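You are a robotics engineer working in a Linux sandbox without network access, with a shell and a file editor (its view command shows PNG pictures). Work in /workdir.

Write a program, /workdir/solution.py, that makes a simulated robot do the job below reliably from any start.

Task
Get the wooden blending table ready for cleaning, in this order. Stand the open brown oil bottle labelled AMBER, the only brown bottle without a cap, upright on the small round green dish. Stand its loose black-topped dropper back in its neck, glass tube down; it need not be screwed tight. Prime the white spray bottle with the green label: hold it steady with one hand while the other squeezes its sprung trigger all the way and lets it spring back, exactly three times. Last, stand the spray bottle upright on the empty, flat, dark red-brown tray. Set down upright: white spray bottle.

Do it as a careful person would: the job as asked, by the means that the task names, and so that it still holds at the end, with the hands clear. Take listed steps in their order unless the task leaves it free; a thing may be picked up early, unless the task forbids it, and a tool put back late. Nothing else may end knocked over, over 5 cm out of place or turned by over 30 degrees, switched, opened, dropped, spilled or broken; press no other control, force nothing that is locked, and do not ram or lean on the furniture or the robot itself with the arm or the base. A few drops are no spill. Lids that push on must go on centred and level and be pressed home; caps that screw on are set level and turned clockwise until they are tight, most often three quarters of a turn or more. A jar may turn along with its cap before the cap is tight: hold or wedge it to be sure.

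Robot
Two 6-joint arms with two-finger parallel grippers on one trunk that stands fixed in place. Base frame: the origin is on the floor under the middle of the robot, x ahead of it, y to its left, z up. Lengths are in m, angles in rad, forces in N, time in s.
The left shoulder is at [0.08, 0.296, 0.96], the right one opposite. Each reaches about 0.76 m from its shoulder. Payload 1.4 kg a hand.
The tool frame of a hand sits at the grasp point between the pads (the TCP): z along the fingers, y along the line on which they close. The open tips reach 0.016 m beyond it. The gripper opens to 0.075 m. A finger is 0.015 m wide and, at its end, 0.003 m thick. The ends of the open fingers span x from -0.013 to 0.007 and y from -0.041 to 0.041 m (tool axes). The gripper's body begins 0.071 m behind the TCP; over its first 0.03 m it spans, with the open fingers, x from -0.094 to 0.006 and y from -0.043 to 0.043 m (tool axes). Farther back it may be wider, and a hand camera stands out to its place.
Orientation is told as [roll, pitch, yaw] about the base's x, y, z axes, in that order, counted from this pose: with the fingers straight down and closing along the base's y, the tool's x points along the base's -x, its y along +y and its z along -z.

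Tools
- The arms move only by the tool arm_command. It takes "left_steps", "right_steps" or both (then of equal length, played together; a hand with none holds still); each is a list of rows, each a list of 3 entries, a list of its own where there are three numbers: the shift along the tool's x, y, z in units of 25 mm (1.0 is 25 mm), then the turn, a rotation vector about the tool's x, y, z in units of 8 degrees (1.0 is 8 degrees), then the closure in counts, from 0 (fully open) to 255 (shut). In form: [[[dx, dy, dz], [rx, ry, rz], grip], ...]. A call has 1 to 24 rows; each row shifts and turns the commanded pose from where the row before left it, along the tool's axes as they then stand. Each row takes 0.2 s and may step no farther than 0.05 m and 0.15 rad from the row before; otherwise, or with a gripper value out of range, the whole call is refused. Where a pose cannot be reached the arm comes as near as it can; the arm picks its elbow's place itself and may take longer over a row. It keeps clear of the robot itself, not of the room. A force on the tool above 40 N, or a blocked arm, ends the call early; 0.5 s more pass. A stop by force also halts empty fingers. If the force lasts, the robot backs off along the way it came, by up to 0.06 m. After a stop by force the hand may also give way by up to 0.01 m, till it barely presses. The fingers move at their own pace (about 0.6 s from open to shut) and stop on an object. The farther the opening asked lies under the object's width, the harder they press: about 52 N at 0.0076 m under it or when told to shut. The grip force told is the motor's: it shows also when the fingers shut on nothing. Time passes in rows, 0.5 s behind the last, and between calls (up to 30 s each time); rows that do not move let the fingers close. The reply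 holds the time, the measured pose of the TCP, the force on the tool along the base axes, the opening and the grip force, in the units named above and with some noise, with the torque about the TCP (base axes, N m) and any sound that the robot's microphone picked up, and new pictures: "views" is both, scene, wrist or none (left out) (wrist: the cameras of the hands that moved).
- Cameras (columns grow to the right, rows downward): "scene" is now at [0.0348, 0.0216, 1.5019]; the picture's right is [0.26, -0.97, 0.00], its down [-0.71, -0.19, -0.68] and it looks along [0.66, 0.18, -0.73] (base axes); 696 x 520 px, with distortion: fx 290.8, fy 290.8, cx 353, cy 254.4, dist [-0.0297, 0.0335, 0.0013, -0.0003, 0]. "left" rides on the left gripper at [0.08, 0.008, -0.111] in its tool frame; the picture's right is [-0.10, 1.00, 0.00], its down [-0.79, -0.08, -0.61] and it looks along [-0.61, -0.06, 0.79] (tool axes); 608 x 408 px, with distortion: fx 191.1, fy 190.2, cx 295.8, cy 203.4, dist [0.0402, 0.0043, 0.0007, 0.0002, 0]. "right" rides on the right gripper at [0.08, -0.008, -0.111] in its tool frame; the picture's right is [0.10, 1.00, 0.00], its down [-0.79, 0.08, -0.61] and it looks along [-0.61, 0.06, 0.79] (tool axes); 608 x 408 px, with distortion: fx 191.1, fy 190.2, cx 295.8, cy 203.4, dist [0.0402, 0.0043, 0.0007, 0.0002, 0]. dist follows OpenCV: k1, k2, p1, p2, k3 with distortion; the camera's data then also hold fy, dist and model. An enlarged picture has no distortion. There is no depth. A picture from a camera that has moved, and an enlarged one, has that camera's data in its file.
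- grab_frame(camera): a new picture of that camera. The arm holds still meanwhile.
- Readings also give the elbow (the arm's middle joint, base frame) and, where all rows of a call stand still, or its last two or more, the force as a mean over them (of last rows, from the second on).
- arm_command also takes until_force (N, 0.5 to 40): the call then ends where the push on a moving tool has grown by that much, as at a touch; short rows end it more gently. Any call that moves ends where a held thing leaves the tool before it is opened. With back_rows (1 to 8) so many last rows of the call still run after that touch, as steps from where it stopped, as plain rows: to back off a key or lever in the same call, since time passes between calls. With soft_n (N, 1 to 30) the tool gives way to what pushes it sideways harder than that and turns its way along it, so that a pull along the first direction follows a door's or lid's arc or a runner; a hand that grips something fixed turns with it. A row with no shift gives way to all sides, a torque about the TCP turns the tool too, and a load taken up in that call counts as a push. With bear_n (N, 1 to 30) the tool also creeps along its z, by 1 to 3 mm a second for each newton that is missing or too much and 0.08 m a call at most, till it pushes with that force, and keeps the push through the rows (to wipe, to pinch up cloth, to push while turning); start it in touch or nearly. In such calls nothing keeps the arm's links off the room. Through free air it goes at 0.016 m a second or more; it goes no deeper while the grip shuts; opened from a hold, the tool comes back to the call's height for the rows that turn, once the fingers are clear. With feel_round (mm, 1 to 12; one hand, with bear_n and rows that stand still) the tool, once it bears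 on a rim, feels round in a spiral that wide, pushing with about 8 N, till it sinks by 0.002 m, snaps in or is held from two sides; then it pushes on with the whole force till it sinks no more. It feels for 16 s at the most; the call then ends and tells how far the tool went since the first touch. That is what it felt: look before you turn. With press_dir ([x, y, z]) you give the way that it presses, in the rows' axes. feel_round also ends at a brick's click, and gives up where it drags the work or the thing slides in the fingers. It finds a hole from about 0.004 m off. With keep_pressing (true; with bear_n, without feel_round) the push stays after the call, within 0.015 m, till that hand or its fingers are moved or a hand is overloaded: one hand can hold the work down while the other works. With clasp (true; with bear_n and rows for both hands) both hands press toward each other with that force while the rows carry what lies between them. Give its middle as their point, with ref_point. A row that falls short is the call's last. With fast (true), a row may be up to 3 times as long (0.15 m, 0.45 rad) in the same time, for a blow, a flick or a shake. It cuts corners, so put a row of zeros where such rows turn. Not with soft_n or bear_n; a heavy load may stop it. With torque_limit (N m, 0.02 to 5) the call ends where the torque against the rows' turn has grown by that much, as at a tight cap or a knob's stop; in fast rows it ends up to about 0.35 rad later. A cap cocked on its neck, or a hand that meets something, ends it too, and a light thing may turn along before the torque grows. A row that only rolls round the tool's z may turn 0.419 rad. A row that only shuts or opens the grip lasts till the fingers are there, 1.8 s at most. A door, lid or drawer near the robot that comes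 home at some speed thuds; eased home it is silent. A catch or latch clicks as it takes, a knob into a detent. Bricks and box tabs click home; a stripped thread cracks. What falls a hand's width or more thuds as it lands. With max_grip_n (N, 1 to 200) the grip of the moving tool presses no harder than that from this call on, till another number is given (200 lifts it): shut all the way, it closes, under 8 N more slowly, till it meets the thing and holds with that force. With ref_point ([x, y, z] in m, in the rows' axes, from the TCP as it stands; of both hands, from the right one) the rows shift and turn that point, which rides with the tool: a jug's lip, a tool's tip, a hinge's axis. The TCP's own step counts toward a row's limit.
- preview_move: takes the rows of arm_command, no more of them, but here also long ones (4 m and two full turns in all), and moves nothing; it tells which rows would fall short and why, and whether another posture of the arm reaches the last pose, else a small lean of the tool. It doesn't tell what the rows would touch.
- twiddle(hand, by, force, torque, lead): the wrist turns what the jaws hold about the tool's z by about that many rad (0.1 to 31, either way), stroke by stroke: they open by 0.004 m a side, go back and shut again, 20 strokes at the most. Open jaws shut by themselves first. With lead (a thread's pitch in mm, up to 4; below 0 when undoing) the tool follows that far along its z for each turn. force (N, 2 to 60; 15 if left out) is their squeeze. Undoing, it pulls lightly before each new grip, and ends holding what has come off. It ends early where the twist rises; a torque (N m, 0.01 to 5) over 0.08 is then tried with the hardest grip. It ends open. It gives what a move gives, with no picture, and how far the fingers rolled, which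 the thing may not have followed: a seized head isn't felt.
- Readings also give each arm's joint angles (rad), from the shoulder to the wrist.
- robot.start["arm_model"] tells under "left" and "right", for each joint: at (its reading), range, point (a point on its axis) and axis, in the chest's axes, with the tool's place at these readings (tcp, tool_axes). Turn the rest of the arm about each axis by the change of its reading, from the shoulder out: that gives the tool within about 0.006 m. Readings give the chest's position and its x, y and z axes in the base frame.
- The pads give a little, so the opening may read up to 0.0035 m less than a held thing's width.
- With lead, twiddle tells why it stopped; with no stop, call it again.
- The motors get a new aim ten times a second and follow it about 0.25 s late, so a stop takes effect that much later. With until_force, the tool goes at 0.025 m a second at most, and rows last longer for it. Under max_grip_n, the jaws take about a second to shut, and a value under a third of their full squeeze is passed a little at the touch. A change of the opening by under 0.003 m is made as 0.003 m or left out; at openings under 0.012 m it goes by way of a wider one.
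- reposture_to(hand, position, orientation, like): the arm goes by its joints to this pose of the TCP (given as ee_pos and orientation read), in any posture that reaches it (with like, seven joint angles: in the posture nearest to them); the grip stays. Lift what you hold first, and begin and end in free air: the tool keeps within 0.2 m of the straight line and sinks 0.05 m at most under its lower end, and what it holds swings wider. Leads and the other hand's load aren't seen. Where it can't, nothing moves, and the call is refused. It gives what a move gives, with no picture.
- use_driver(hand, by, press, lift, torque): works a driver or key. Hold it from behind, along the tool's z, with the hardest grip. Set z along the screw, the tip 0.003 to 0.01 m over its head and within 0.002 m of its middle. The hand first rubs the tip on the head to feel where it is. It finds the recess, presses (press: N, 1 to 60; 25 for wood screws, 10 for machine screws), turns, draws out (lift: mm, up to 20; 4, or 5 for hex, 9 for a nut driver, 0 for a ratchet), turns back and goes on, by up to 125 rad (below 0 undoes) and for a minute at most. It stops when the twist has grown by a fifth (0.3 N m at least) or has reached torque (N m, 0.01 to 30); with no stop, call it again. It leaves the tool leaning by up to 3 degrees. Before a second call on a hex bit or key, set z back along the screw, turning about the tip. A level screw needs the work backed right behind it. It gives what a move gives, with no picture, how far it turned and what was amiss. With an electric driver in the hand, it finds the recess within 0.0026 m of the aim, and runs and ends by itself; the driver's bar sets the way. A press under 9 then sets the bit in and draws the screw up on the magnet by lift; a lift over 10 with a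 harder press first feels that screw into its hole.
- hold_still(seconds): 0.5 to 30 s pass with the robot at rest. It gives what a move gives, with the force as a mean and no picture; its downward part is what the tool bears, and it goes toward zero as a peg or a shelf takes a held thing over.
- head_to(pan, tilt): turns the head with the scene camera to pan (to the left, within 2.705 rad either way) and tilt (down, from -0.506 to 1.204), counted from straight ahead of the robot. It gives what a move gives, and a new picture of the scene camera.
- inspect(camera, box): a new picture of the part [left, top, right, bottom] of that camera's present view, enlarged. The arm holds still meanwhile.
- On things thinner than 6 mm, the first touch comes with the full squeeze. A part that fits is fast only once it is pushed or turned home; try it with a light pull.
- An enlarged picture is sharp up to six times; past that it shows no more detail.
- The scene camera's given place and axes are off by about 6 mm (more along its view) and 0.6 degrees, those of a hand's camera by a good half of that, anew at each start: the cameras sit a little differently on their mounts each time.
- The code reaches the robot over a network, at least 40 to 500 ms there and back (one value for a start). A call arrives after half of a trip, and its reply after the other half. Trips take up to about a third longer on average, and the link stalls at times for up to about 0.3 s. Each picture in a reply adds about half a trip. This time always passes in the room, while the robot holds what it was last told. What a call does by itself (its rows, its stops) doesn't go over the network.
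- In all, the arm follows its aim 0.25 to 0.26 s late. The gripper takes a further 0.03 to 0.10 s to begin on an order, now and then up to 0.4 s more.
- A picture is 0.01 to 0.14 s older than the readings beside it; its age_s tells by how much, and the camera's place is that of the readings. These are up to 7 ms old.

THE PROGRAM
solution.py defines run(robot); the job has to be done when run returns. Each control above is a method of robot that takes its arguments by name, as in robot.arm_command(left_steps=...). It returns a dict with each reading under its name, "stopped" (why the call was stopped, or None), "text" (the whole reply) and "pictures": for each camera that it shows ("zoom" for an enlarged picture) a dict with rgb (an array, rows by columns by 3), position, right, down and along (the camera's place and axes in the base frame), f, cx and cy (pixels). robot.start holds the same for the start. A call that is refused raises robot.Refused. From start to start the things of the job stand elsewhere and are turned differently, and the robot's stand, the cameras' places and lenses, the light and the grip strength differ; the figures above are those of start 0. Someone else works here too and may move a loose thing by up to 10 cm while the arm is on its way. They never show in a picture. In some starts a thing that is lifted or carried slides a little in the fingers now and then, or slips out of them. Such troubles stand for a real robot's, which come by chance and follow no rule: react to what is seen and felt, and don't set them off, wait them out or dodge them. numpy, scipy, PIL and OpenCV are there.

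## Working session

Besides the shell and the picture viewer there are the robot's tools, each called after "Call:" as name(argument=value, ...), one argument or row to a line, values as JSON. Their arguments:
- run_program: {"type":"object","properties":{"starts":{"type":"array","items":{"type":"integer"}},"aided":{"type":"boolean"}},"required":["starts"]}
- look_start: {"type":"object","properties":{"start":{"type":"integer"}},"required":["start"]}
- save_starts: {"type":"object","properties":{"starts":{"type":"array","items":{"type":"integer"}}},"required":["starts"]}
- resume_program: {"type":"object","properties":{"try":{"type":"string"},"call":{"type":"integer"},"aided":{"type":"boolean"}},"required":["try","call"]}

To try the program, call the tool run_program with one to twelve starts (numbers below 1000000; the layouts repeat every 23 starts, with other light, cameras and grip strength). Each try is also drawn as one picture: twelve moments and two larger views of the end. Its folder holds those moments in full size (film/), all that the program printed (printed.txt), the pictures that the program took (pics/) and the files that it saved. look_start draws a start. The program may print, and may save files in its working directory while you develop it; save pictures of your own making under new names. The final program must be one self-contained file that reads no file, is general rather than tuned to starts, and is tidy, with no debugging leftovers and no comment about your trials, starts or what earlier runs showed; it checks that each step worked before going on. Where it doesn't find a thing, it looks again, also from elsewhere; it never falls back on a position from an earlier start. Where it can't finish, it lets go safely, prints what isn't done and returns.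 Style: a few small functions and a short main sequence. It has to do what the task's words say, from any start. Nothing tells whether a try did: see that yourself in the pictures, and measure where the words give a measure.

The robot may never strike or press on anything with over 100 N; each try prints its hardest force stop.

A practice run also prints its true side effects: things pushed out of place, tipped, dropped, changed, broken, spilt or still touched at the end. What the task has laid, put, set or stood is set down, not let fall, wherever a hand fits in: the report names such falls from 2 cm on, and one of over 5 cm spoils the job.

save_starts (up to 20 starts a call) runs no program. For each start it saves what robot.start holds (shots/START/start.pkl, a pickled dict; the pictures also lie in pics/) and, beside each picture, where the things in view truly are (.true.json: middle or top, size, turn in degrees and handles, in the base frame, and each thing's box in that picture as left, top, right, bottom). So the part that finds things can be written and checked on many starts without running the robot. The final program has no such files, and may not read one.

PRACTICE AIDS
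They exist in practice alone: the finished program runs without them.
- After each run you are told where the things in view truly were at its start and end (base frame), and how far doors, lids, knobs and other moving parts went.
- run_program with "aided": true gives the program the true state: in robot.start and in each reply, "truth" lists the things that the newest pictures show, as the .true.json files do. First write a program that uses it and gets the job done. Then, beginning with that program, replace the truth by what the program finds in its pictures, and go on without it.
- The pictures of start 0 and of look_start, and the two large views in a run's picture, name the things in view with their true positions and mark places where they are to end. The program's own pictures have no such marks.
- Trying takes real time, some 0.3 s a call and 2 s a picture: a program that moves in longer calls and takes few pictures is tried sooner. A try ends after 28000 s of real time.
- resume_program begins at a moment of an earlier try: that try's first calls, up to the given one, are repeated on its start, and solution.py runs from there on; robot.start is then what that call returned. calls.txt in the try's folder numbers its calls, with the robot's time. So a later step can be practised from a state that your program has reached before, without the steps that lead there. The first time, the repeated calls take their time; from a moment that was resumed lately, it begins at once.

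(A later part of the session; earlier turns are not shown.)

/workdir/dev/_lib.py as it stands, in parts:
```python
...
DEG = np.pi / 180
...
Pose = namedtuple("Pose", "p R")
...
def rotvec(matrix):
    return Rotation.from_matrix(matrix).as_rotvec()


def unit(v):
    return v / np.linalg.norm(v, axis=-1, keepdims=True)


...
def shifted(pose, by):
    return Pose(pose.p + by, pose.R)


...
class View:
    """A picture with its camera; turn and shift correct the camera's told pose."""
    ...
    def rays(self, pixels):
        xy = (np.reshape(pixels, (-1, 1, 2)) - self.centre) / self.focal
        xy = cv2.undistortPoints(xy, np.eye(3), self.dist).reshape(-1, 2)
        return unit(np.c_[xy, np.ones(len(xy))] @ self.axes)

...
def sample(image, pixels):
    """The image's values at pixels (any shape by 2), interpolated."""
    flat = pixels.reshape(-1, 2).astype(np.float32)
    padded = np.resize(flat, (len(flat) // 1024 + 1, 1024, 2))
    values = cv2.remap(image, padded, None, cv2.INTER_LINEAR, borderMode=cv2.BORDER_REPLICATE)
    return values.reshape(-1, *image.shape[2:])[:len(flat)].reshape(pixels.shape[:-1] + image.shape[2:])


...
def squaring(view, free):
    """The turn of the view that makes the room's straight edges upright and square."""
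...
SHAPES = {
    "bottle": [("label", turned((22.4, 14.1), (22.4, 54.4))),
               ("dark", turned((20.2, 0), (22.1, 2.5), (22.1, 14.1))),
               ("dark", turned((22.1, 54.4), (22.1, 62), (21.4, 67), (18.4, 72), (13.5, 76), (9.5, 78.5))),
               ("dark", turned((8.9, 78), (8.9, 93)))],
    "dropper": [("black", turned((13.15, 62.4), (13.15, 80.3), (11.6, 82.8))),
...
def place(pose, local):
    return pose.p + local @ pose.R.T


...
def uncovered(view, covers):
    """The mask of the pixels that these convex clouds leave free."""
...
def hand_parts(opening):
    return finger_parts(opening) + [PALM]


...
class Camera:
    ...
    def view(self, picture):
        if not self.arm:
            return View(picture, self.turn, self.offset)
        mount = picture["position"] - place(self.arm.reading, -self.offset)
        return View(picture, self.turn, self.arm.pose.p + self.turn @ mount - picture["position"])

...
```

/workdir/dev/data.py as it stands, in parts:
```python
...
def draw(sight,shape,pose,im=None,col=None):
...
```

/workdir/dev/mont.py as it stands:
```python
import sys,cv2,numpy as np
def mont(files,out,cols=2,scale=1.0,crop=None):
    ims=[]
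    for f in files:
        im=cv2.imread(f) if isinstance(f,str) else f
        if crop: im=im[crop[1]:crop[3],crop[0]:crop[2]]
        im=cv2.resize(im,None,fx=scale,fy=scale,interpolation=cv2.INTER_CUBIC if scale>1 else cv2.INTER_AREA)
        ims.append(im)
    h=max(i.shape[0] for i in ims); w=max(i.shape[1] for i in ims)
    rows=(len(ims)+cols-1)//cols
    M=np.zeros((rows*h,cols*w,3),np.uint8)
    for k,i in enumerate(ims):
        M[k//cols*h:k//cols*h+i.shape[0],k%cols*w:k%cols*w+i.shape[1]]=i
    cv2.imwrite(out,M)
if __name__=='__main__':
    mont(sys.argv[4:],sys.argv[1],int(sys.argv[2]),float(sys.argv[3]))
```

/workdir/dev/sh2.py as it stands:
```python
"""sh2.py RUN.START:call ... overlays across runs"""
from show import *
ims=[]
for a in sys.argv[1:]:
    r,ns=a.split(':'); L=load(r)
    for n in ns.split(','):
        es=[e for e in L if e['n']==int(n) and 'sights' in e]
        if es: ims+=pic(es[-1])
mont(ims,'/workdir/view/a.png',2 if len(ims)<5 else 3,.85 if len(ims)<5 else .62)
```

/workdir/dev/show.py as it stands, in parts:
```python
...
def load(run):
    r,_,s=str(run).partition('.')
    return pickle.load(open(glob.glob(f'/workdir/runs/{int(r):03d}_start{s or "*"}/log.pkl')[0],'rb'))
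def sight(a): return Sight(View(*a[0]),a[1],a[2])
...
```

```bash
cd /workdir && sed -n '120,400p' runs/039_start1673/log.txt | sed 's/-true \[nan nan nan\]//; s/err \[nan nan nan\]//' | grep -v "locate spray\|locate tray" | cut -c1-150 | head -150
```

```text
#142 t159   locate dropper q0.69 -guess [-1.5  1.1  0. ]  lean 0.0/0
#143 t159   locate bottle q0.56 -guess [0.5 1.  0. ]  lean 0.0/0
#144 t159   locate dish q0.97 -guess [-1.2  1.4  0. ]  lean 0.0/0
#145 t159 SURVEY unseen [] gone [] fallen [] edge 0.385 clutter 21
#145 t159 PLAN dropper -> bottle left z0.076 p25 h10->-60 [0.571 0.094] [ 0.437 -0.127]
#151 t173   locate dropper q0.76 -guess [-6.5  8.4  3.9]  lean 0.0/0
#151 t173 HAND left shift [ 6.5 -8.4 -3.9] turn [-1.9  1.9  3.2]
#157 t180   locate dropper q0.68 -guess [ 0.2 -1.4  2.2]  lean 0.0/0
#162 t189 shut left 0.0255 16.4 shift [ 6.3 -7.  -6.1] turn [-1.6  2.5  3.1]
#169 t196   fit dropper q0.90 -guess [-1.2 -2.6 -0.1]  lean 2.0/0
#172 t198   fit dropper q0.95 -guess [-2.3 -1.9  0.2]  lean 1.0/0
#175 t201   fit dropper q0.95 -guess [-2.2 -1.1  0.1]  lean 1.8/0
#178 t203   fit dropper q0.96 -guess [-2.3 -1.4  0.2]  lean 2.6/0
#181 t206   fit dropper q0.97 -guess [-2.  -1.7  0.9]  lean 2.9/0
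#184 t209   fit dropper q0.97 -guess [-2.5 -1.   0.7]  lean 3.1/0
#186 t211   locate bottle q0.57 -guess [-0. -0.  0.]  lean 0.0/0
#192 t216   locate bottle q0.62 -guess [-5.6  1.4  1.9]  lean 0.0/0
#192 t216 HAND left shift [11.9 -8.4 -8. ] turn [-0.8  4.4 -0.1]
#193 t216   fit dropper q0.92 -guess [-1.6  0.4  0.7]  lean 2.6/0
#194 t216   tube px [21.4 20.4] sure 1.72
#194 t216   fit dropper q0.71 -guess [-2.1  6.5  0.2]  lean 1.8/0
#194 t216 REL est [  3.7   4.3 112.3] 
#200 t221   locate bottle q0.63 -guess [-1.7  0.2 -0.8]  lean 0.0/0
#201 t221   fit dropper q0.94 -guess [-2.1 -0.3  0.7]  lean 1.2/0
#202 t221   tube px [24.1 23.2] sure 1.56
#202 t221   fit dropper q0.68 -guess [-2.3  6.6 -0.1]  lean 0.6/0
#202 t221 REL est [  0.9  -0.9 112.1] 
#205 t224   locate bottle q0.59 -guess [ 0.6 -0.3  0.7]  lean 0.0/0
#206 t224   fit dropper q0.91 -guess [-2.3 -0.3  0.5]  lean 1.4/0
#207 t224   tube px [23.1 22.2] sure 1.06
#207 t224   fit dropper q0.62 -guess [-2.8  6.7 -0.3]  lean 0.9/0
#207 t224 REL est [  0.6  -1.2 110.6] 
#208 t226   TIP [ 0.7 -1.4 -8.7] 79
#209 t228   TIP [-0.1 -0.4 -4.6] 76
#210 t229   TIP [-0.3  0.2 -0.2] 74
#211 t229   TIP [-0.5 -0.2 -0.2] 71
#212 t230   TIP [ 0.6 -0.4  3.9] 66
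#213 t231   TIP [ 0.6 -2.2 10.4] 60
#213 t231 SETBACK the tube missed the neck
#217 t235   locate bottle q0.56 -guess [ 0.9 -0.5  0. ]  lean 0.0/0
#217 t235 SURVEY unseen [] gone ['dropper'] fallen [] edge 0.385 clutter 21
#219 t235   fit dropper q0.93 -guess [-1.   0.1  1. ]  lean 2.5/0
#221 t238   locate bottle q0.56 -guess [-0.  0.  0.]  lean 0.0/0
#227 t243   locate bottle q0.67 -guess [0.2 0.6 0.1]  lean 0.0/0
#227 t243 HAND left shift [12.8 -8.9 -8. ] turn [-0.4  4.2 -1. ]
#228 t243   fit dropper q0.86 -guess [-2.9 -0.7  0.8]  lean 3.0/0
#229 t243   tube px [33.6 23.4] sure 2.0
#229 t243   fit dropper q0.62 -guess [-4.4  9.5  1.5]  lean 3.5/0
#229 t243 REL est [ -1.9   6.6 117.1] 
#234 t248   locate bottle q0.50 -guess [-0.9 -0.1  0.2]  lean 0.0/0
#235 t248   fit dropper q0.80 -guess [-2.1 -0.1  0.7]  lean 5.4/0
#236 t248   tube px [27.6 26.9] sure 2.0
#236 t248   fit dropper q0.65 -guess [-2.4  7.6 -0.2]  lean 5.0/0
#236 t248 REL est [  2.3   1.2 109.5] 
#242 t254   locate bottle q0.67 -guess [ 0.2 -0.1 -0.1]  lean 0.0/0
#243 t254   fit dropper q0.88 -guess [-2.4 -0.6  0.6]  lean 1.1/0
#244 t254   tube px [13.8 14.4] sure 2.0
#244 t254   fit dropper q0.72 -guess [-1.5  2.9  0.1]  lean 0.9/0
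#244 t254 REL est [  3.   -3.2 110.6] 
#248 t257   locate bottle q0.71 -guess [ 0.5 -1.1 -0.1]  lean 0.0/0
#249 t257   fit dropper q0.89 -guess [-2.  -0.3  1.2]  lean 1.2/0
#250 t257   tube px [29.8 25.3] sure 2.0
#250 t257   fit dropper q0.70 -guess [-3.1  8.5  1.5]  lean 2.9/0
#250 t257 REL est [  0.1   3.4 113. ] 
#253 t262   TIP [ 0.5 -0.5  0. ] 79
#254 t263   TIP [0.1 0.7 1.2] 76
#255 t264   TIP [-0.9 -0.5 -0.3] 74
#256 t264   TIP [-0.  -1.   0.8] 71
#257 t266   TIP [ 0.7 -1.3  5.5] 66
#258 t267   TIP [ 1.5 -3.2 11.7] 60
#258 t267 SETBACK the tube missed the neck
#263 t271   locate bottle q0.55 -guess [ 2.9 -1.5  0. ]  lean 0.0/0
#263 t271 SURVEY unseen [] gone ['dropper'] fallen [] edge 0.385 clutter 21
#265 t271   fit dropper q0.85 -guess [-2.5 -0.2  0.4]  lean 4.7/0
#267 t274   locate bottle q0.55 -guess [ 0. -0.  0.]  lean 0.0/0
#273 t279   locate bottle q0.68 -guess [-1.8  2.8 -0.5]  lean 0.0/0
#273 t279 HAND left shift [ 14.8 -10.4  -7.5] turn [-0.4  4.3 -0.9]
#274 t279   fit dropper q0.87 -guess [-2.7 -0.6  0.9]  lean 2.4/0
#275 t279   tube px [32.4 24.1] sure 2.0
#275 t279   fit dropper q0.62 -guess [-3.7  9.1  1.2]  lean 2.7/0
#275 t279 REL est [ -1.7   5.3 113.3] 
#278 t282   locate bottle q0.58 -guess [-1.9 -0.1  1.3]  lean 0.0/0
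#279 t282   fit dropper q0.91 -guess [-2.5 -0.1  0.5]  lean 3.9/0
#280 t282   tube px [28.6 29.9] sure 2.0
#280 t282   fit dropper q0.63 -guess [-2.5  7.7 -0.4]  lean 4.5/0
#280 t282 REL est [  1.4   2.8 108.8] 
#285 t287   locate bottle q0.73 -guess [ 0.3 -0.8 -1.1]  lean 0.0/0
#286 t287   fit dropper q0.90 -guess [-2.1 -0.3 -0.1]  lean 1.0/0
#287 t287   tube px [29.6 28.9] sure 2.0
#287 t287   fit dropper q0.67 -guess [-2.9  8.3 -0.3]  lean 1.1/0
#287 t287 REL est [ -1.    0.8 112.1] 
#294 t293   locate bottle q0.65 -guess [0.8 1.7 0.6]  lean 0.0/0
#295 t293   fit dropper q0.91 -guess [-2.1  0.   0.8]  lean 1.2/0
#296 t293   tube px [31.7 38.9] sure 2.0
#296 t293   fit dropper q0.52 -guess [-2.6  8.6 -0.1]  lean 3.6/0
#296 t293 REL est [ -4.8   3.  110.9] 
#302 t301   TIP [-0.6 -0.3 -8.3] 79
#303 t302   TIP [ 0.5 -1.2 -1.7] 76
#304 t303   TIP [-0.6 -0.1  2.8] 74
#305 t304   TIP [-0.4 -0.9 -1.3] 71
#306 t305   TIP [ 1.1 -0.   4.3] 66
#307 t306   TIP [ 2.3 -2.4 10.1] 60
#307 t306 SETBACK the tube missed the neck
#311 t309   locate bottle q0.55 -guess [-3.8  0.8  0. ]  lean 0.0/0
#311 t309 SURVEY unseen [] gone ['dropper'] fallen [] edge 0.385 clutter 21
#313 t309   fit dropper q0.95 -guess [-2.1 -0.5  1.1]  lean 1.6/0
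#315 t312   locate bottle q0.51 -guess [-0.1  0.   0. ]  lean 0.0/0
#321 t317   locate bottle q0.69 -guess [ 3.6 -1.5 -1.2]  lean 0.0/0
#321 t317 HAND left shift [12.  -9.7 -7. ] turn [-0.1  4.3 -0.6]
#322 t317   fit dropper q0.90 -guess [-2.1 -0.2  0.6]  lean 1.9/0
#323 t317   tube px [25.  33.8] sure 2.0
#323 t317   fit dropper q0.47 -guess [-0.9  5.9 -0.2]  lean 4.8/0
#323 t317 REL est [ -4.3   9.7 102.3] 
#330 t324   locate bottle q0.82 -guess [-0.1 -1.7  0.1]  lean 0.0/0
#331 t324   fit dropper q0.90 -guess [-2.9 -0.3  0.3]  lean 5.0/0
#332 t324   tube px [25.8 25. ] sure 2.0
#332 t324   fit dropper q0.71 -guess [-2.3  6.9  0.5]  lean 4.5/0
#332 t324 REL est [  2.1  -1.6 108.5] 
#337 t329   locate bottle q0.74 -guess [0.8 2.4 0.5]  lean 0.0/0
#338 t329   fit dropper q0.88 -guess [-1.8 -0.6  0.9]  lean 1.2/0
#339 t329   tube px [29.7 29.1] sure 2.0
#339 t329   fit dropper q0.68 -guess [-2.8  8.   0.7]  lean 1.0/0
#339 t329 REL est [ -1.3  -2.  112.2] 
#344 t333   locate bottle q0.62 -guess [-0.4 -0.2  1.3]  lean 0.0/0
#345 t333   fit dropper q0.90 -guess [-2.3 -0.1  0.7]  lean 1.5/0
#346 t333   tube px [26.8 35.7] sure 2.0
#346 t333   fit dropper q0.41 -guess [-1.2  6.5 -0.3]  lean 5.4/0
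#346 t333 REL est [ -0.3   2.3 109.4] 
#352 t341   TIP [ 1.2 -1.1 -2.5] 79
#353 t342   TIP [ 0.8 -0.7 -3. ] 76
#354 t342   TIP [ 0.1 -0.3 -0. ] 74
#355 t343   TIP [-1.2  0.   5.6] 71
#356 t345   TIP [ 2.9 -2.7  3.3] 66
#357 t346   TIP [ 2.1 -3.   8.5] 60
#357 t346 SETBACK the tube missed the neck
#366 t354   locate bottle q0.55 -guess [ 0.8 -0.9  0. ]  lean 0.0/0
#366 t354 SURVEY unseen [] gone ['dropper'] fallen [] edge 0.385 clutter 21
#368 t354   fit dropper q0.91 -guess [-2.6 -0.5  1. ]  lean 3.5/0
#370 t357   locate bottle q0.56 -guess [-0. -0.  0.]  lean 0.0/0
#376 t362   locate bottle q0.68 -guess [-2.7  0.6  0.3]  lean 0.0/0
#376 t362 HAND left shift [ 14.3 -10.9  -9.3] turn [-0.6  4.4 -0. ]
#377 t362   fit dropper q0.93 -guess [-2.  -0.8  0.7]  lean 1.8/0
#378 t362   tube px [29.8 33.1] sure 1.5
#378 t362   fit dropper q0.66 -guess [-1.9  7.3 -0.6]  lean 4.5/0
#378 t362 REL est [ -2.3  11.3 116.2] 
#382 t366   locate bottle q0.74 -guess [ 0.4 -0.9 -2. ]  lean 0.0/0
#383 t366   fit dropper q0.97 -guess [-2.3 -1.3  1. ]  lean 3.5/0
#384 t366   tube px [25.9 30.9] sure 1.78
#384 t366   fit dropper q0.58 -guess [-2.2  5.8 -0.1]  lean 0.7/0
#384 t366 REL est [  1.2   1.4 113.7] 
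```

```bash
cd /workdir/dev && cat show.py && cat data.py && python sh2.py 39.1673:200,201,202,186
```

```text
"""show.py run call [call...] : overlays of logged fits"""
from data import *
def load(run):
    r,_,s=str(run).partition('.')
    return pickle.load(open(glob.glob(f'/workdir/runs/{int(r):03d}_start{s or "*"}/log.pkl')[0],'rb'))
def sight(a): return Sight(View(*a[0]),a[1],a[2])
def pic(e):
    out=[]
    for a in e['sights']:
        S=sight(a); im=np.ascontiguousarray(S.view.rgb[...,::-1]).copy()
        cs,_=cv2.findContours(1-S.free,cv2.RETR_LIST,cv2.CHAIN_APPROX_SIMPLE); cv2.drawContours(im,cs,-1,(255,128,0),1)
        if 'pose' in e and e['kind'] in SHAPES: im=draw(S,SHAPES[e['kind']],Pose(*e['pose']),im)
        cv2.putText(im,f"{e['n']} {e.get('kind',e.get('name'))} {e.get('q',0):.2f}",(5,20),0,.6,(255,255,255),2); out.append(im)
    return out
if __name__=='__main__':
    L=load(sys.argv[1]); ns=[int(v) for v in sys.argv[2:]]
    ims=[i for e in L if e['n'] in ns and 'sights' in e for i in pic(e)]
    mont(ims,'/workdir/view/a.png',2 if len(ims)<5 else 3,.85 if len(ims)<5 else .68)
import pickle,json,sys,glob,numpy as np
sys.path.insert(0,'/workdir/dev')
np.set_printoptions(precision=3,suppress=True,linewidth=170)
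from mont import mont
def lib():
    src=''.join(open(f).read() for f in sorted(glob.glob('/workdir/src/*.py')))
    open('/workdir/dev/_lib.py','w').write(src)
lib()
from _lib import *
DROP={3:(.52,.45),9:(.52,.4),13:(.47,.5)}
KEY={'dropper bottle':'amber','card dish':'dish','dropper cap':'dropper','trigger bottle of glass cleaner':'spray','card tray':'tray'}
def truth(things,s=None):
    T={}
    for t in things:
        k=KEY.get(t['name'])
        if k and k not in T and not (k=='dropper' and t['centre'][2]>1.0): T[k]=(np.array([*t['centre'][:2],TABLE]),(t['yaw']+180)*DEG)
    if 'dropper' not in T and s is not None: T['dropper']=(np.array([*DROP[s%23],TABLE]),0)
    return T
def shot(s):
    d=pickle.load(open(f'/workdir/shots/{s}/start.pkl','rb'))
    return d,truth(json.load(open(f'/workdir/shots/{s}/pics/000_scene.true.json'))['things'],s)
def draw(sight,shape,pose,im=None,col=None):
    im=np.ascontiguousarray(sight.view.rgb[...,::-1]).copy() if im is None else im
    if col is None:
        local,hit,n,sure=edges(sight,shape,pose,2)
        for p,s in zip(sight.view.pixels(place(pose,local)),sure): cv2.circle(im,tuple(np.round(p).astype(int)),1,(0,255,0) if s>.5 else (0,0,255),-1)
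    else:
        for _,_,px,_ in outline(sight.view,shape,pose):
            for p in px: cv2.circle(im,tuple(np.round(p).astype(int)),1,col,-1)
    return im
```

View /workdir/view/a.png

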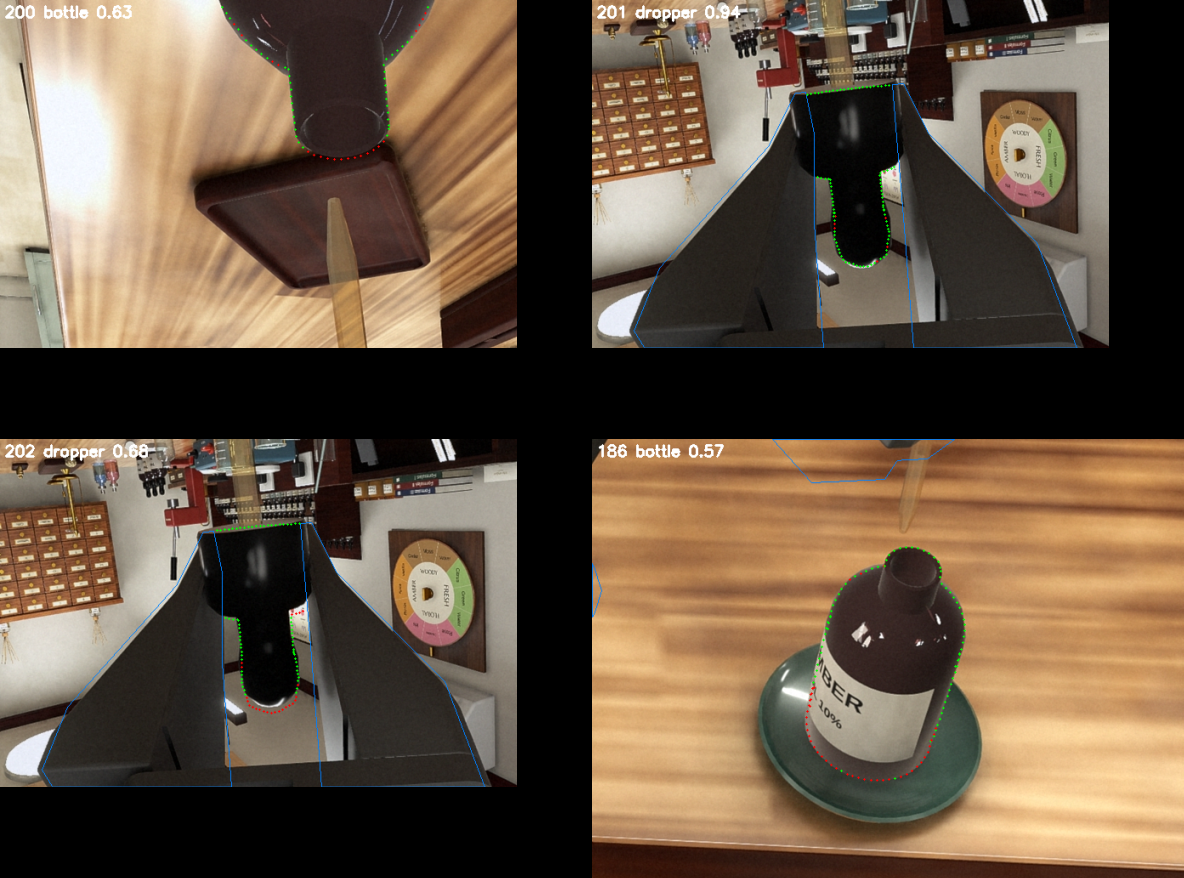

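```bash
cd /workdir/dev && ls tb*.py && cat tb.py && cat ms.py
```

```text
tb.py
tb2.py
tb3.py
tb4.py
"""tb.py RUN.S:calls : tube lines"""
from show import *
ims=[]
for a in sys.argv[1:]:
    r,ns=a.split(':'); L=load(r)
    for n in ns.split(','):
        e=[e for e in L if e['n']==int(n) and e.get('lines')][-1]; P=Pose(*e['pose'])
        for args,l in e['lines']:
            S=sight(args); im=np.ascontiguousarray(S.view.rgb[...,::-1]).copy()
            for q in l[1][::5]: cv2.circle(im,tuple(int(v) for v in q),2,(0,255,0),-1)
            for q in S.view.pixels(place(P,np.outer([0,.055],UP))): cv2.circle(im,tuple(int(v) for v in q),3,(255,0,255),1)
            cv2.putText(im,f"{r} {n} {l[3].mean():.2f}",(5,20),0,.6,(255,255,255),2)
            w=im.shape[1]//2; ims.append(cv2.resize(im[:,w-170:w+170],(340,440)))
mont(ims,'/workdir/view/a.png',4,.85)
import re,glob,sys,numpy as np
np.set_printoptions(precision=1,suppress=True,linewidth=170)
R=[]
for d in sorted(sum((glob.glob(f'/workdir/runs/{p}_*/log.txt') for p in sys.argv[1:]),[])):
    rel=None; cur=None
    for l in open(d):
        if m:=re.search(r'PLAN dropper -> bottle (\w+) z\S+ p(\d+) h(\S+)->(\S+) \[.*\] \[(.*)\]',l): h=float(m[4]); xy=np.array(m[5].split(),float)
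        if m:=re.search(r'REL est \[(.*)\] err \[(.*)\]',l): rel=np.array(m[1].split(),float),np.array(m[2].split(),float)
        if m:=re.search(r'TIP \[(.*)\] (\d+)',l):
            if m[2]=='79': cur=[d.split('/')[3][1:],h,*rel[1],0,0,0]; R.append(cur)
            if m[2]=='71': cur[5:7]=np.array(m[1].split(),float)[:2]
        if 'tube missed' in l and cur: cur[7]=1
A=np.array([r[1:] for r in R]); print(len(A),'misses',A[:,6].sum())
for k in (0,1): print('miss' if k else 'hit','err mean',A[A[:,6]==k,1:4].mean(0),'sd',A[A[:,6]==k,1:4].std(0))
for r in R:
    if r[7]: print(r[0],'h',r[1],'err',np.array(r[2:5]),'tip71',np.array(r[5:7]))
print('hits true offset', np.sort(np.hypot(*(A[A[:,6]==0,4:6]-A[A[:,6]==0,1:3]).T)))
print('miss true offset', np.sort(np.hypot(*(A[A[:,6]==1,4:6]-A[A[:,6]==1,1:3]).T)))
```

```bash
cd /workdir/dev && python tb.py 39.1673:194,202,207,244,250,287,296,346
```

```text
(no output)
```

View /workdir/view/a.png

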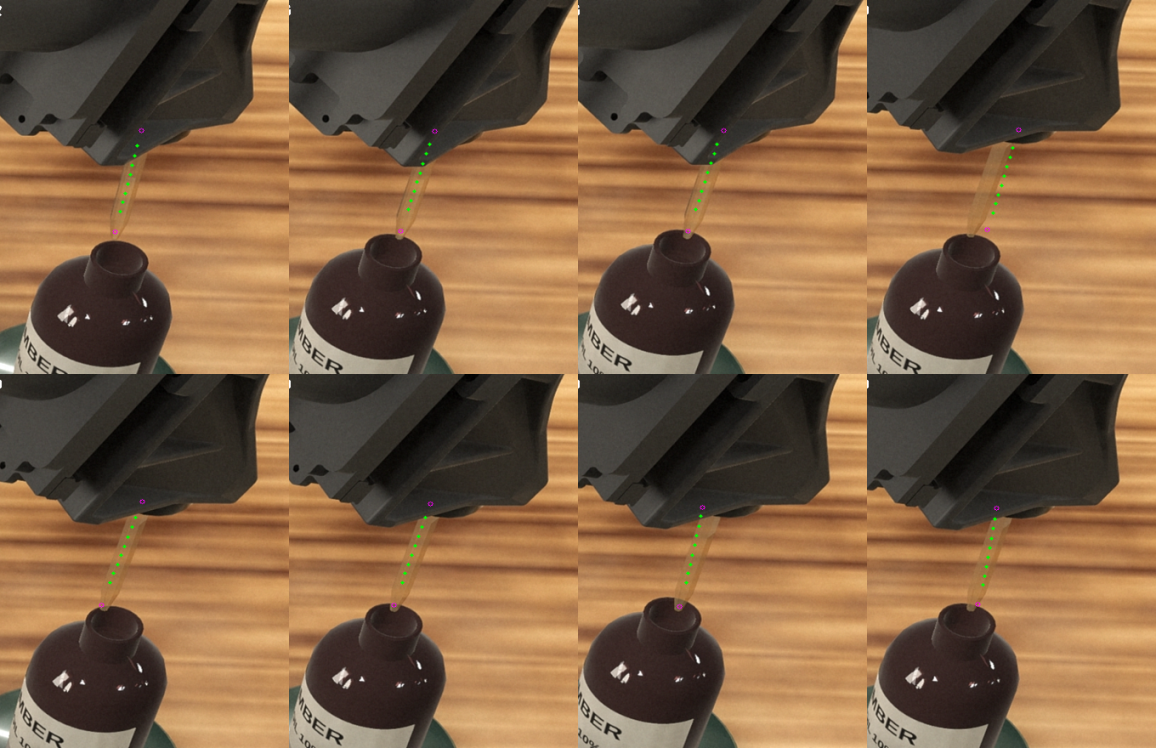

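```bash
cd /workdir && dev/build.sh dev/hook.py && cat dev/build.sh && cat dev/res.py && head -c 1500 runs/039_start1673/calls.txt
```

```text
1698 solution.py
#!/bin/bash
# build.sh [extra files]: solution.py = src + extras
cd /workdir; cat src/*.py "$@" > solution.py; python -m py_compile solution.py && wc -l solution.py


# resume support: take the finished steps from the truth
_binit = Bench.__init__
def _b(self, robot):
    robot.start = dict(robot.start, pictures={s: robot.grab_frame(camera=s)['pictures'][s] for s in ('left', 'right')})
    _binit(self, robot)
    robot.grab_frame(camera='scene')
    self.handled |= {'bottle'}
    d = np.array(TRUTH['dish'][0]['centre']); b = true_of('bottle', d); c = true_of('dropper', d)
    if np.linalg.norm((b['centre'] - d)[:2]) < .02:
        self.things['bottle'] = Pose(np.array(b['centre']) - .0465 * UP, np.eye(3)); self.handled |= {'dropper'}
        if np.linalg.norm((c['centre'] - d)[:2]) < .02:
            self.things['dropper'] = shifted(self.things['bottle'], .02 * UP); self.seated = c['tilt'] < 4
Bench.__init__ = _b
def leave_start(arm): pass
1 4.0 s arm_command
2 7.9 s arm_command
3 9.4 s head_to
4 10.0 s inspect
5 11.3 s inspect
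6 11.7 s inspect
7 12.1 s inspect
8 12.6 s inspect
9 13.1 s inspect
10 13.5 s inspect
11 14.0 s inspect
12 14.4 s inspect
13 14.8 s inspect
14 15.2 s inspect
15 16.6 s head_to
16 16.9 s inspect
17 17.4 s inspect
18 17.8 s inspect
19 18.1 s inspect
20 18.5 s inspect
21 23.7 s arm_command
22 27.2 s arm_command
23 27.4 s inspect
24 27.9 s grab_frame
25 28.2 s inspect
26 29.8 s arm_command
27 30.0 s grab_frame
28 30.4 s inspect
29 32.9 s arm_command
30 33.8 s arm_command
31 35.3 s arm_command
32 36.3 s arm_command
33 38.0 s arm_command
34 39.1 s arm_command
35 40.3 s arm_command
36 41.4 s arm_command
37 42.5 s arm_command
38 43.4 s arm_command
39 44.5 s arm_command
40 45.7 s arm_command
41 46.6 s arm_command
42 47.5 s arm_command
43 49.0 s arm_command
44 50.0 s arm_command
45 50.9 s arm_command
46 51.9 s arm_command
47 54.0 s grab_frame
48 54.4 s inspect
49 56.6 s arm_command
50 56.8 s grab_frame
51 57.2 s inspect
52 59.4 s arm_command
53 59.6 s grab_frame
54 60.0 s inspect
55 62.4 s arm_command
56 62.6 s grab_frame
57 62.9 s inspect
58 65.2 s arm_command
59 65.4 s grab_frame
60 65.8 s inspect
61 68.2 s arm_command
62 68.4 s grab_frame
63 68.7 s inspect
64 71.0 s arm_command
65 71.2 s grab_frame
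66 71.6 s inspect
67 74.0 s arm_command
68 74.2 s grab_frame
69 74.6 s inspect
70 76.9 s arm_command
71 77.0 s grab_frame
72 77.4 s inspect
73 79.5 s arm_command
74 80.6 s arm_command
75 81.5 s arm_c
```

Call:
run_program(
  starts=[1673,773],
  aided=true,
)

```text
start 1673: the program ran to its end; ended at 549 s after 522 calls; force stops 0; side effects: none; picture: runs/040_start1673/film.png
truly, at the start (base frame, m): dropper bottle middle [0.651, -0.124, 0.977], turned -169.0 degrees; card dish middle [0.434, -0.123, 0.935], turned -30.0 degrees; dropper cap middle [0.57, 0.1, 0.985], turned -90.0 degrees; trigger bottle of glass cleaner middle [0.559, -0.191, 1.065], turned 77.0 degrees; spray bottle trigger middle [0.551, -0.227, 1.155], turned to -0.0 degrees (shut 0.0, open 20.0); card tray middle [0.542, -0.374, 0.936], turned 129.0 degrees; dropper bottle middle [0.677, 0.301, 0.977], turned -126.0 degrees; dropper bottle middle [0.681, 0.355, 0.977], turned 167.0 degrees; dropper cap middle [0.677, 0.301, 1.004], turned -126.0 degrees; dropper cap middle [0.681, 0.355, 1.004], turned 167.0 degrees; dropper bottle middle [0.725, 0.395, 0.977], turned -73.0 degrees; dropper bottle middle [0.718, 0.159, 0.977], turned 72.0 degrees; dropper cap middle [0.725, 0.395, 1.004], turned -73.0 degrees
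truly, at the end (base frame, m): dropper bottle middle [0.434, -0.12, 0.981], turned -163.0 degrees; card dish middle [0.434, -0.123, 0.935], turned -30.0 degrees; dropper cap middle [0.434, -0.12, 1.01], turned -180.0 degrees; trigger bottle of glass cleaner middle [0.545, -0.376, 1.071], turned 129.0 degrees; spray bottle trigger middle [0.568, -0.405, 1.161], turned to -0.0 degrees (shut 0.0, open 20.0); card tray middle [0.542, -0.374, 0.936], turned 129.0 degrees
truly, parts that move: spray bottle trigger turns from 0 (shut) to 20 (open) degrees: -0 at the start, -0 to 20 on the way, -0 at the end
the tube missed the neck
the tube missed the neck
Done.

start 773: the program ran to its end; ended at 310 s after 348 calls; force stops 0; side effects: none; picture: runs/040_start773/film.png
truly, at the start (base frame, m): dropper bottle middle [0.679, 0.155, 0.977], turned 9.0 degrees; card dish middle [0.5, 0.196, 0.935], turned -73.0 degrees; dropper cap middle [0.57, 0.3, 0.985], turned -90.0 degrees; trigger bottle of glass cleaner middle [0.522, 0.052, 1.065], turned -63.0 degrees; spray bottle trigger middle [0.505, 0.085, 1.155], turned to -0.0 degrees (shut 0.0, open 20.0); card tray middle [0.468, -0.155, 0.936], turned -30.0 degrees; dropper bottle middle [0.712, 0.257, 0.977], turned -43.0 degrees; dropper bottle middle [0.718, 0.306, 0.977], turned -133.0 degrees; dropper bottle middle [0.718, 0.359, 0.977], turned 72.0 degrees; dropper cap middle [0.712, 0.257, 1.004], turned -43.0 degrees; dropper bottle middle [0.677, 0.501, 0.977], turned -126.0 degrees; dropper cap middle [0.718, 0.306, 1.004], turned -133.0 degrees; dropper cap middle [0.718, 0.359, 1.004], turned 72.0 degrees; blotter stand middle [0.74, -0.25, 0.95], turned -90.0 degrees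; dropper cap middle [0.677, 0.501, 1.004], turned -126.0 degrees
truly, at the end (base frame, m): dropper bottle middle [0.504, 0.196, 0.981], turned 11.0 degrees; card dish middle [0.5, 0.196, 0.935], turned -73.0 degrees; dropper cap middle [0.504, 0.196, 1.01], turned -97.0 degrees; trigger bottle of glass cleaner middle [0.465, -0.154, 1.071], turned -29.0 degrees; spray bottle trigger middle [0.433, -0.136, 1.161], turned to -0.0 degrees (shut 0.0, open 20.0); card tray middle [0.468, -0.155, 0.936], turned -30.0 degrees
truly, parts that move: spray bottle trigger turns from 0 (shut) to 20 (open) degrees: -0 at the start, -0 to 20 on the way, -0 at the end
Done.
```

```bash
cd /workdir && awk '/PLAN dropper/{p=1} p' runs/040_start1673/log.txt | grep -v "locate spray\|locate tray" | cut -c1-150 | head -90
```

```text
#146 t162 PLAN dropper -> bottle left z0.076 p25 h0->-60 [0.572 0.094] [ 0.437 -0.127]
#152 t174   locate dropper q0.71 -guess [-12.3   7.6   4.9] -true [-10.1   2.    4.9] lean 0.0/0
#152 t174 HAND left shift [12.3 -7.6 -4.9] turn [-1.6  2.7  2.5]
#159 t182   locate dropper q0.77 -guess [ 3.  -2.6 -0.2] -true [ 5.2 -8.3 -0.1] lean 0.0/0
#163 t189 shut left 0.0266 17.0 shift [ 9.3 -5.  -4.7] turn [-1.5  3.1  2.3]
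#170 t196   fit dropper q0.88 -guess [ 1.4 -0.3  0. ] -true [ 3.  -4.3  0.6] lean 2.0/0
#173 t199   fit dropper q0.94 -guess [ 1.1 -0.9 -0.4] -true [ 2.1 -5.4  0.7] lean 0.5/2
#176 t202   fit dropper q0.88 -guess [ 0.8 -1.1  0.6] -true [ 3.  -6.1  0.9] lean 1.3/2
#179 t204   fit dropper q0.97 -guess [ 0.7 -1.5  1. ] -true [ 3.  -7.9  0.8] lean 2.3/1
#182 t207   fit dropper q0.96 -guess [ 0.1 -1.7  0.7] -true [ 2.2 -8.2  0.1] lean 3.1/1
#184 t209   locate bottle q0.55 -guess [ 0. -0.  0.] -true [ 3.2 -4.4 -0.3] lean 0.0/0
#190 t214   locate bottle q0.78 -guess [-4.5  1.9  2. ] -true [-1.3 -2.5  1.7] lean 0.0/0
#190 t214 HAND left shift [13.8 -6.9 -6.7] turn [-0.9  4.4 -0.1]
#191 t214   fit dropper q0.94 -guess [-0.5 -0.5  0.6] -true [  6.4 -10.2  -0.6] lean 2.3/1
#192 t214   tube px [22.2 17.4] sure 0.47
#192 t214   fit dropper q0.76 -guess [-2.8  6.6  0.7] -true [ 4.9 -6.  -0.5] lean 1.4/1
#192 t214 REL est [  0.7   2.4 112.8] err [ 1.7 -1.6 -0.2]
#197 t219   locate bottle q0.67 -guess [-0.4  0.7  0.5] -true [ 2.7 -3.7  0.2] lean 0.0/0
#198 t219   fit dropper q0.92 -guess [-0.6 -0.5  0.9] -true [  6.4 -11.5  -1. ] lean 2.9/1
#199 t219   tube px [ 2.8 -1. ] sure 1.56
#199 t219   fit dropper q0.91 -guess [ 0.2 -0.1  1.1] -true [  6.9 -11.7  -0.8] lean 2.5/1
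#199 t219 REL est [  1.8  -5.2 111.5] err [ 3.8 -7.2 -0.5]
#206 t225   locate bottle q0.62 -guess [0.3 1.  0.1] -true [ 3.5 -3.4 -0.2] lean 0.0/0
#207 t225   fit dropper q0.93 -guess [-0.6 -0.4  0.7] -true [  6.7 -11.3  -2.1] lean 0.8/2
#208 t225   tube px [ 3.7 -1.9] sure 1.26
#208 t225   fit dropper q0.92 -guess [0.4 0.1 0.9] -true [  7.3 -11.6  -1.9] lean 0.2/2
#208 t225 REL est [ -0.8  -1.1 111.4] err [ 4.2 -7.1 -1.6]
#215 t232   locate bottle q0.50 -guess [1.  0.9 0.1] -true [ 4.2 -3.5 -0.2] lean 0.0/0
#216 t232   fit dropper q0.94 -guess [-0.6 -0.6  0.6] -true [  6.8 -11.9  -1.3] lean 0.9/2
#217 t232   tube px [ 4.7 -1. ] sure 0.66
#217 t232   fit dropper q0.95 -guess [ 0.1 -0.   0.5] -true [  7.  -11.5  -1.4] lean 0.6/2
#217 t232 REL est [ -0.2  -1.1 111.9] err [ 3.8 -7.1 -1.1]
#223 t239   TIP [-0.3  0.2 -2.4] 79
#224 t240   TIP [ 0.9  0.1 -2.8] 76
#225 t241   TIP [ 1.9 -2.4 -2.9] 74
#226 t242   TIP [ 1.7 -1.   0.1] 71
#227 t243   TIP [ 1.  -0.5  5.4] 66
#228 t245   TIP [ 2.1 -1.8 10.8] 60
#228 t245 SETBACK the tube missed the neck
#233 t249   locate bottle q0.56 -guess [ 0.2 -0.4  0. ] -true [ 3.4 -4.8 -0.3] lean 0.0/0
#233 t249 SURVEY unseen [] gone ['dropper'] fallen [] edge 0.385 clutter 21
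#235 t249   fit dropper q0.95 -guess [-0.5 -0.4  0.7] -true [  6.2 -12.   -1.8] lean 1.9/1
#237 t251   locate bottle q0.53 -guess [-0.  0.  0.] -true [ 3.4 -4.8 -0.2] lean 0.0/0
#243 t256   locate bottle q0.74 -guess [-0.1 -0.7 -0.2] -true [ 3.3 -5.5 -0.5] lean 0.0/0
#243 t256 HAND left shift [13.  -8.8 -7.3] turn [-0.7  4.4 -0.1]
#244 t256   fit dropper q0.92 -guess [ 0.1 -0.4  1. ] -true [  7.2 -11.2  -0.7] lean 1.4/2
#245 t256   tube px [23.9 23. ] sure 1.56
#245 t256   fit dropper q0.66 -guess [-2.5  7.2  0.7] -true [ 4.5 -4.6 -1. ] lean 0.7/2
#245 t256 REL est [ -2.9   5.2 105.3] err [ 1.1  0.2 -0.7]
#251 t262   locate bottle q0.50 -guess [-1.5  0.7  0.4] -true [ 1.9 -4.1  0.1] lean 0.0/0
#252 t262   fit dropper q0.95 -guess [-0.6 -0.8  0.7] -true [  7.3 -12.3  -2.6] lean 0.7/2
#253 t262   tube px [ 3.7 13.4] sure 0.44
#253 t262   fit dropper q0.87 -guess [-0.3  0.8  0.3] -true [  6.6 -10.1  -3.1] lean 1.8/2
#253 t262 REL est [  5.2  -6.3 110.2] err [ 3.2 -5.3 -2.8]
#257 t265   locate bottle q0.59 -guess [1.3 0.  0.4] -true [ 4.7 -4.7  0.2] lean 0.0/0
#258 t265   fit dropper q0.93 -guess [-0.5 -0.3  1.7] -true [  6.7 -11.2  -1.9] lean 1.5/4
#259 t265   tube px [3.7 0. ] sure 1.28
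#259 t265   fit dropper q0.93 -guess [0.4 0.3 1.7] -true [  7.1 -11.2  -1.9] lean 1.3/4
#259 t265 REL est [ -0.3  -2.4 112.3] err [ 3.7 -6.4 -1.7]
#266 t272   locate bottle q0.57 -guess [-1.4 -0.5  0.1] -true [ 2.  -5.3 -0.2] lean 0.0/0
#267 t272   fit dropper q0.94 -guess [-0.8 -0.5  1.3] -true [  7.4 -11.7  -1.7] lean 0.5/2
#268 t272   tube px [ 8.4 10.7] sure 1.11
#268 t272   fit dropper q0.81 -guess [-0.4  1.5  0.7] -true [ 6.4 -8.5 -2.3] lean 2.0/2
#268 t272 REL est [  1.    3.3 111. ] err [ 3.  -3.7 -2. ]
#274 t279   TIP [-0.5  1.6  0.9] 79
#275 t280   TIP [-0.4 -0.6  1. ] 76
#276 t281   TIP [-0.3  0.4 -2.5] 74
#277 t282   TIP [-0.3 -0.  -0.3] 71
#278 t283   TIP [ 1.  -1.3  4.7] 66
#279 t284   TIP [ 2.9 -3.5 10.3] 60
#279 t284 SETBACK the tube missed the neck
#283 t288   locate bottle q0.54 -guess [ 0.9 -2.9  0. ] -true [ 4.3 -7.7 -0.2] lean 0.0/0
#283 t288 SURVEY unseen [] gone ['dropper'] fallen [] edge 0.385 clutter 21
#285 t288   fit dropper q0.94 -guess [-0.4 -0.7  0.6] -true [  7.9 -11.9  -3. ] lean 0.4/3
#287 t290   locate bottle q0.53 -guess [-0.   0.1  0. ] -true [ 4.3 -7.6 -0.2] lean 0.0/0
#293 t296   locate bottle q0.68 -guess [ 0.6  3.  -0.8] -true [ 4.9 -4.7 -1. ] lean 0.0/0
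#293 t296 HAND left shift [ 14.  -12.   -7.5] turn [-0.6  4.4  0.1]
#294 t296   fit dropper q0.92 -guess [-0.7 -0.8  0.7] -true [  7.3 -13.9  -1.8] lean 1.2/3
#295 t296   tube px [ 6.4 -1. ] sure 0.87
#295 t296   fit dropper q0.91 -guess [0.  0.4 0.8] -true [  7.6 -13.6  -1.8] lean 0.7/3
#295 t296 REL est [ -0.7  -3.9 102.5] err [ 3.3 -5.9 -1.5]
#302 t302   locate bottle q0.52 -guess [-0.8  0.9  0.5] -true [ 3.5 -6.8  0.3] lean 0.0/0
#303 t302   fit dropper q0.95 -guess [-0.4 -0.9  0.8] -true [  8.6 -16.1  -2. ] lean 1.0/2
#304 t302   tube px [13.  11.6] sure 0.86
#304 t302   fit dropper q0.84 -guess [-0.5  2.8  0.5] -true [  7.8 -13.1  -2.3] lean 0.7/2
#304 t302 REL est [ -1.5   3.6 114.9] err [ 3.5 -5.4 -2.1]
#309 t307   locate bottle q0.55 -guess [-1.  -1.6 -0.3] -true [ 3.4 -9.3 -0.6] lean 0.0/0
#310 t307   fit dropper q0.94 -guess [-0.6 -0.7  0.8] -true [  8.3 -14.9  -2.3] lean 0.9/2
#311 t307   tube px [37.2 34.9] sure 0.0
#311 t307   fit dropper q0.95 -guess [-0.3 -0.5  0.8] -true [  8.4 -14.9  -2.3] lean 0.7/2
```

```bash
cd /workdir/dev && cat > z1.py <<'E'
from show import *
L=load('40.1673')
ims=[]
for n in (190,206):
    e=[e for e in L if e['n']==n and e.get('kind')=='bottle'][-1]
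    S=sight(e['sights'][0]); P=Pose(*e['pose'])
    im=np.ascontiguousarray(S.view.rgb[...,::-1]).copy()
    im=(255*(im/255.)**.6).astype(np.uint8)
    im=draw(S,SHAPES['bottle'],P,im,(0,255,0))
    im=draw(S,SHAPES['bottle'],shifted(P,np.array([.0038,-.0071,-.002])),im,(255,0,255))
    ims.append(im); print(S.view.position-P.p, S.view.focal, S.view.centre, S.view.axes)
mont(ims,'/workdir/view/a.png',2,1.0)
E
python z1.py
```

```text
[-0.057  0.12   0.156] [454.3 454.3] [388.6 468.5] [[ 0.882  0.466  0.07 ]
 [-0.159  0.153  0.975]
 [ 0.444 -0.871  0.209]]
[-0.06   0.121  0.158] [802.4 802.4] [457.9 827.3] [[ 0.885  0.457  0.085]
 [-0.159  0.126  0.979]
 [ 0.437 -0.881  0.184]]
```

View /workdir/view/a.png

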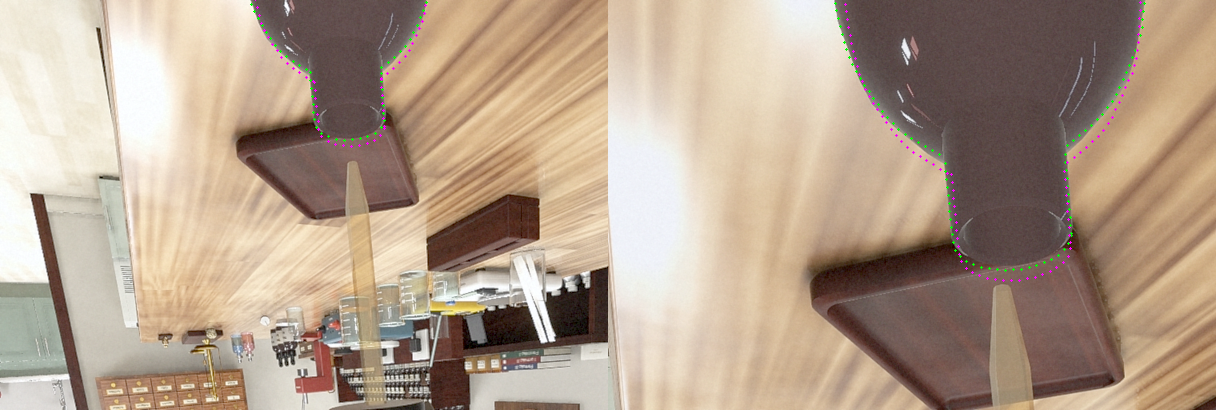

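```bash
cd /workdir/dev && ls ../runs/040_start1673/pics | head -30; ls ../runs/040_start1673/pics | wc -l; ls ../runs/040_start1673; cat v8.py
```

```text
000_left.json
000_left.png
000_right.json
000_right.png
000_scene.json
000_scene.png
004_scene.json
004_scene.png
005_zoom.json
005_zoom.png
006_zoom.json
006_zoom.png
007_zoom.json
007_zoom.png
008_zoom.json
008_zoom.png
009_zoom.json
009_zoom.png
010_zoom.json
010_zoom.png
011_zoom.json
011_zoom.png
012_zoom.json
012_zoom.png
013_zoom.json
013_zoom.png
015_zoom.json
015_zoom.png
016_zoom.json
016_zoom.png
446
calls.txt
film
film.png
log.pkl
log.txt
pics
printed.txt
solution.py
"""v8.py RUN a b side: command minus reading, relative to call a"""
from show import *
a,b,side=int(sys.argv[2]),int(sys.argv[3]),sys.argv[4]; C=None
for e in load(sys.argv[1]):
    if e['what']=='cmd' and a<=e['n']<=b and e['side']==side:
        r=e['r']; R=Rotation.from_euler('xyz',r[side+'_orientation']).as_matrix()@FINGERS_DOWN; P=Pose(np.array(r[side+'_ee_pos']),R)
        if C is None: C=P
        else:
            for d,w,g in e['rows']: C=Pose(C.p+C.R@np.array(d)*.025,C.R@rot(np.array(w)*8*DEG))
        st=stance_of(P)
        print(e['n'],len(e['rows']),st[:3],(st[3:]/DEG).round(1),'slack',((C.p-P.p)*1000).round(1),(rotvec(P.R.T@C.R)/DEG).round(1),'F',r[side+'_force'],r[side+'_width'])
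```

```bash
cd /workdir/dev && ls ../runs/040_start1673/pics | grep left | head -30 | tr '\n' ' '; cat > z2.py <<'E'
"""z2.py RUN.S name... : squaring residuals"""
from show import *
r,s=sys.argv[1].split('.'); d=f'/workdir/runs/{int(r):03d}_start{s}/pics/'
ims=[]
for n in sys.argv[2:]:
    j=json.load(open(d+n+'.json')); P={k:np.array(v) if isinstance(v,list) else v for k,v in j.items()}
    P['rgb']=cv2.imread(d+n+'.png')[...,::-1].copy()
    v=View(P)
    # the hand's pose from the camera's
    side=1 if 'left' in n else -1
    T=np.array([[-.10*side,1,0],[-.79,-.08*side,-.61],[-.61,-.06*side,.79]]); u,_,w=np.linalg.svd(T); T=u@w
    R=v.axes.T@T; hand=Pose(v.position-R@[.08,.008*side,-.111],R)
    free=uncovered(v,[place(hand,p) for p in hand_parts(.026)])
    turn=squaring(v,free); print(n,(rotvec(R.T@turn@R)/DEG).round(1))
    v=View(P,turn)
    grey=(255*(cv2.cvtColor(v.rgb,cv2.COLOR_RGB2GRAY)/255)**.7).astype(np.uint8)
    ends=cv2.createLineSegmentDetector().detect(grey)[0].reshape(-1,2,2); ln=np.linalg.norm(ends[:,0]-ends[:,1],axis=1)
    ends=ends[(ln>12)&(sample(free,ends.mean(1))>0)]
    a,b=v.rays(ends[:,0]),v.rays(ends[:,1]); m,nn=unit(a+b),unit(np.cross(a,b))
    sl=nn/np.sqrt((1-m**2).clip(.05))/DEG; k=np.abs(sl).argmin(1); e=sl[np.arange(len(k)),k]
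    im=cv2.resize(P['rgb'][...,::-1],None,fx=2,fy=2)
    for (p,q),kk,ee in zip(ends,k,e):
        c=[(0,0,255),(0,255,0),(255,0,0)][kk] if abs(ee)<1 else (0,255,255) if abs(ee)<3 else (128,128,128)
        cv2.line(im,tuple((2*p).astype(int)),tuple((2*q).astype(int)),c,2)
    ims.append(im)
mont(ims,'/workdir/view/a.png',1,.9)
E
```

```text
000_left.json 000_left.png 175_left.json 175_left.png 183_left.json 183_left.png 195_left.json 195_left.png 198_left.json 198_left.png 202_left.json 202_left.png 205_left.json 205_left.png 208_left.json 208_left.png 217_left.json 217_left.png 224_left.json 224_left.png 234_left.json 234_left.png 243_left.json 243_left.png 264_left.json 264_left.png 272_left.json 272_left.png 280_left.json 280_left.png 
```

```bash
cd /workdir/dev && python z2.py 40.1673 175_left 183_left 195_left 198_left 208_left 217_left 224_left 234_left >/dev/null; python z2.py 40.1673 175_left 183_left 195_left 198_left 208_left 217_left 224_left 234_left; python z2.py 40.1673 217_left
```

```text
175_left [-1.6  2.7  2.5]
183_left [-1.5  3.1  2.3]
195_left [-2.   2.8  2. ]
198_left [-1.7  3.4  1.8]
208_left [-1.   4.2  0.6]
217_left [-0.9  4.4 -0.1]
224_left [-0.8  4.4 -0.1]
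234_left [-0.6  4.3  0.1]
217_left [-0.9  4.4 -0.1]
```

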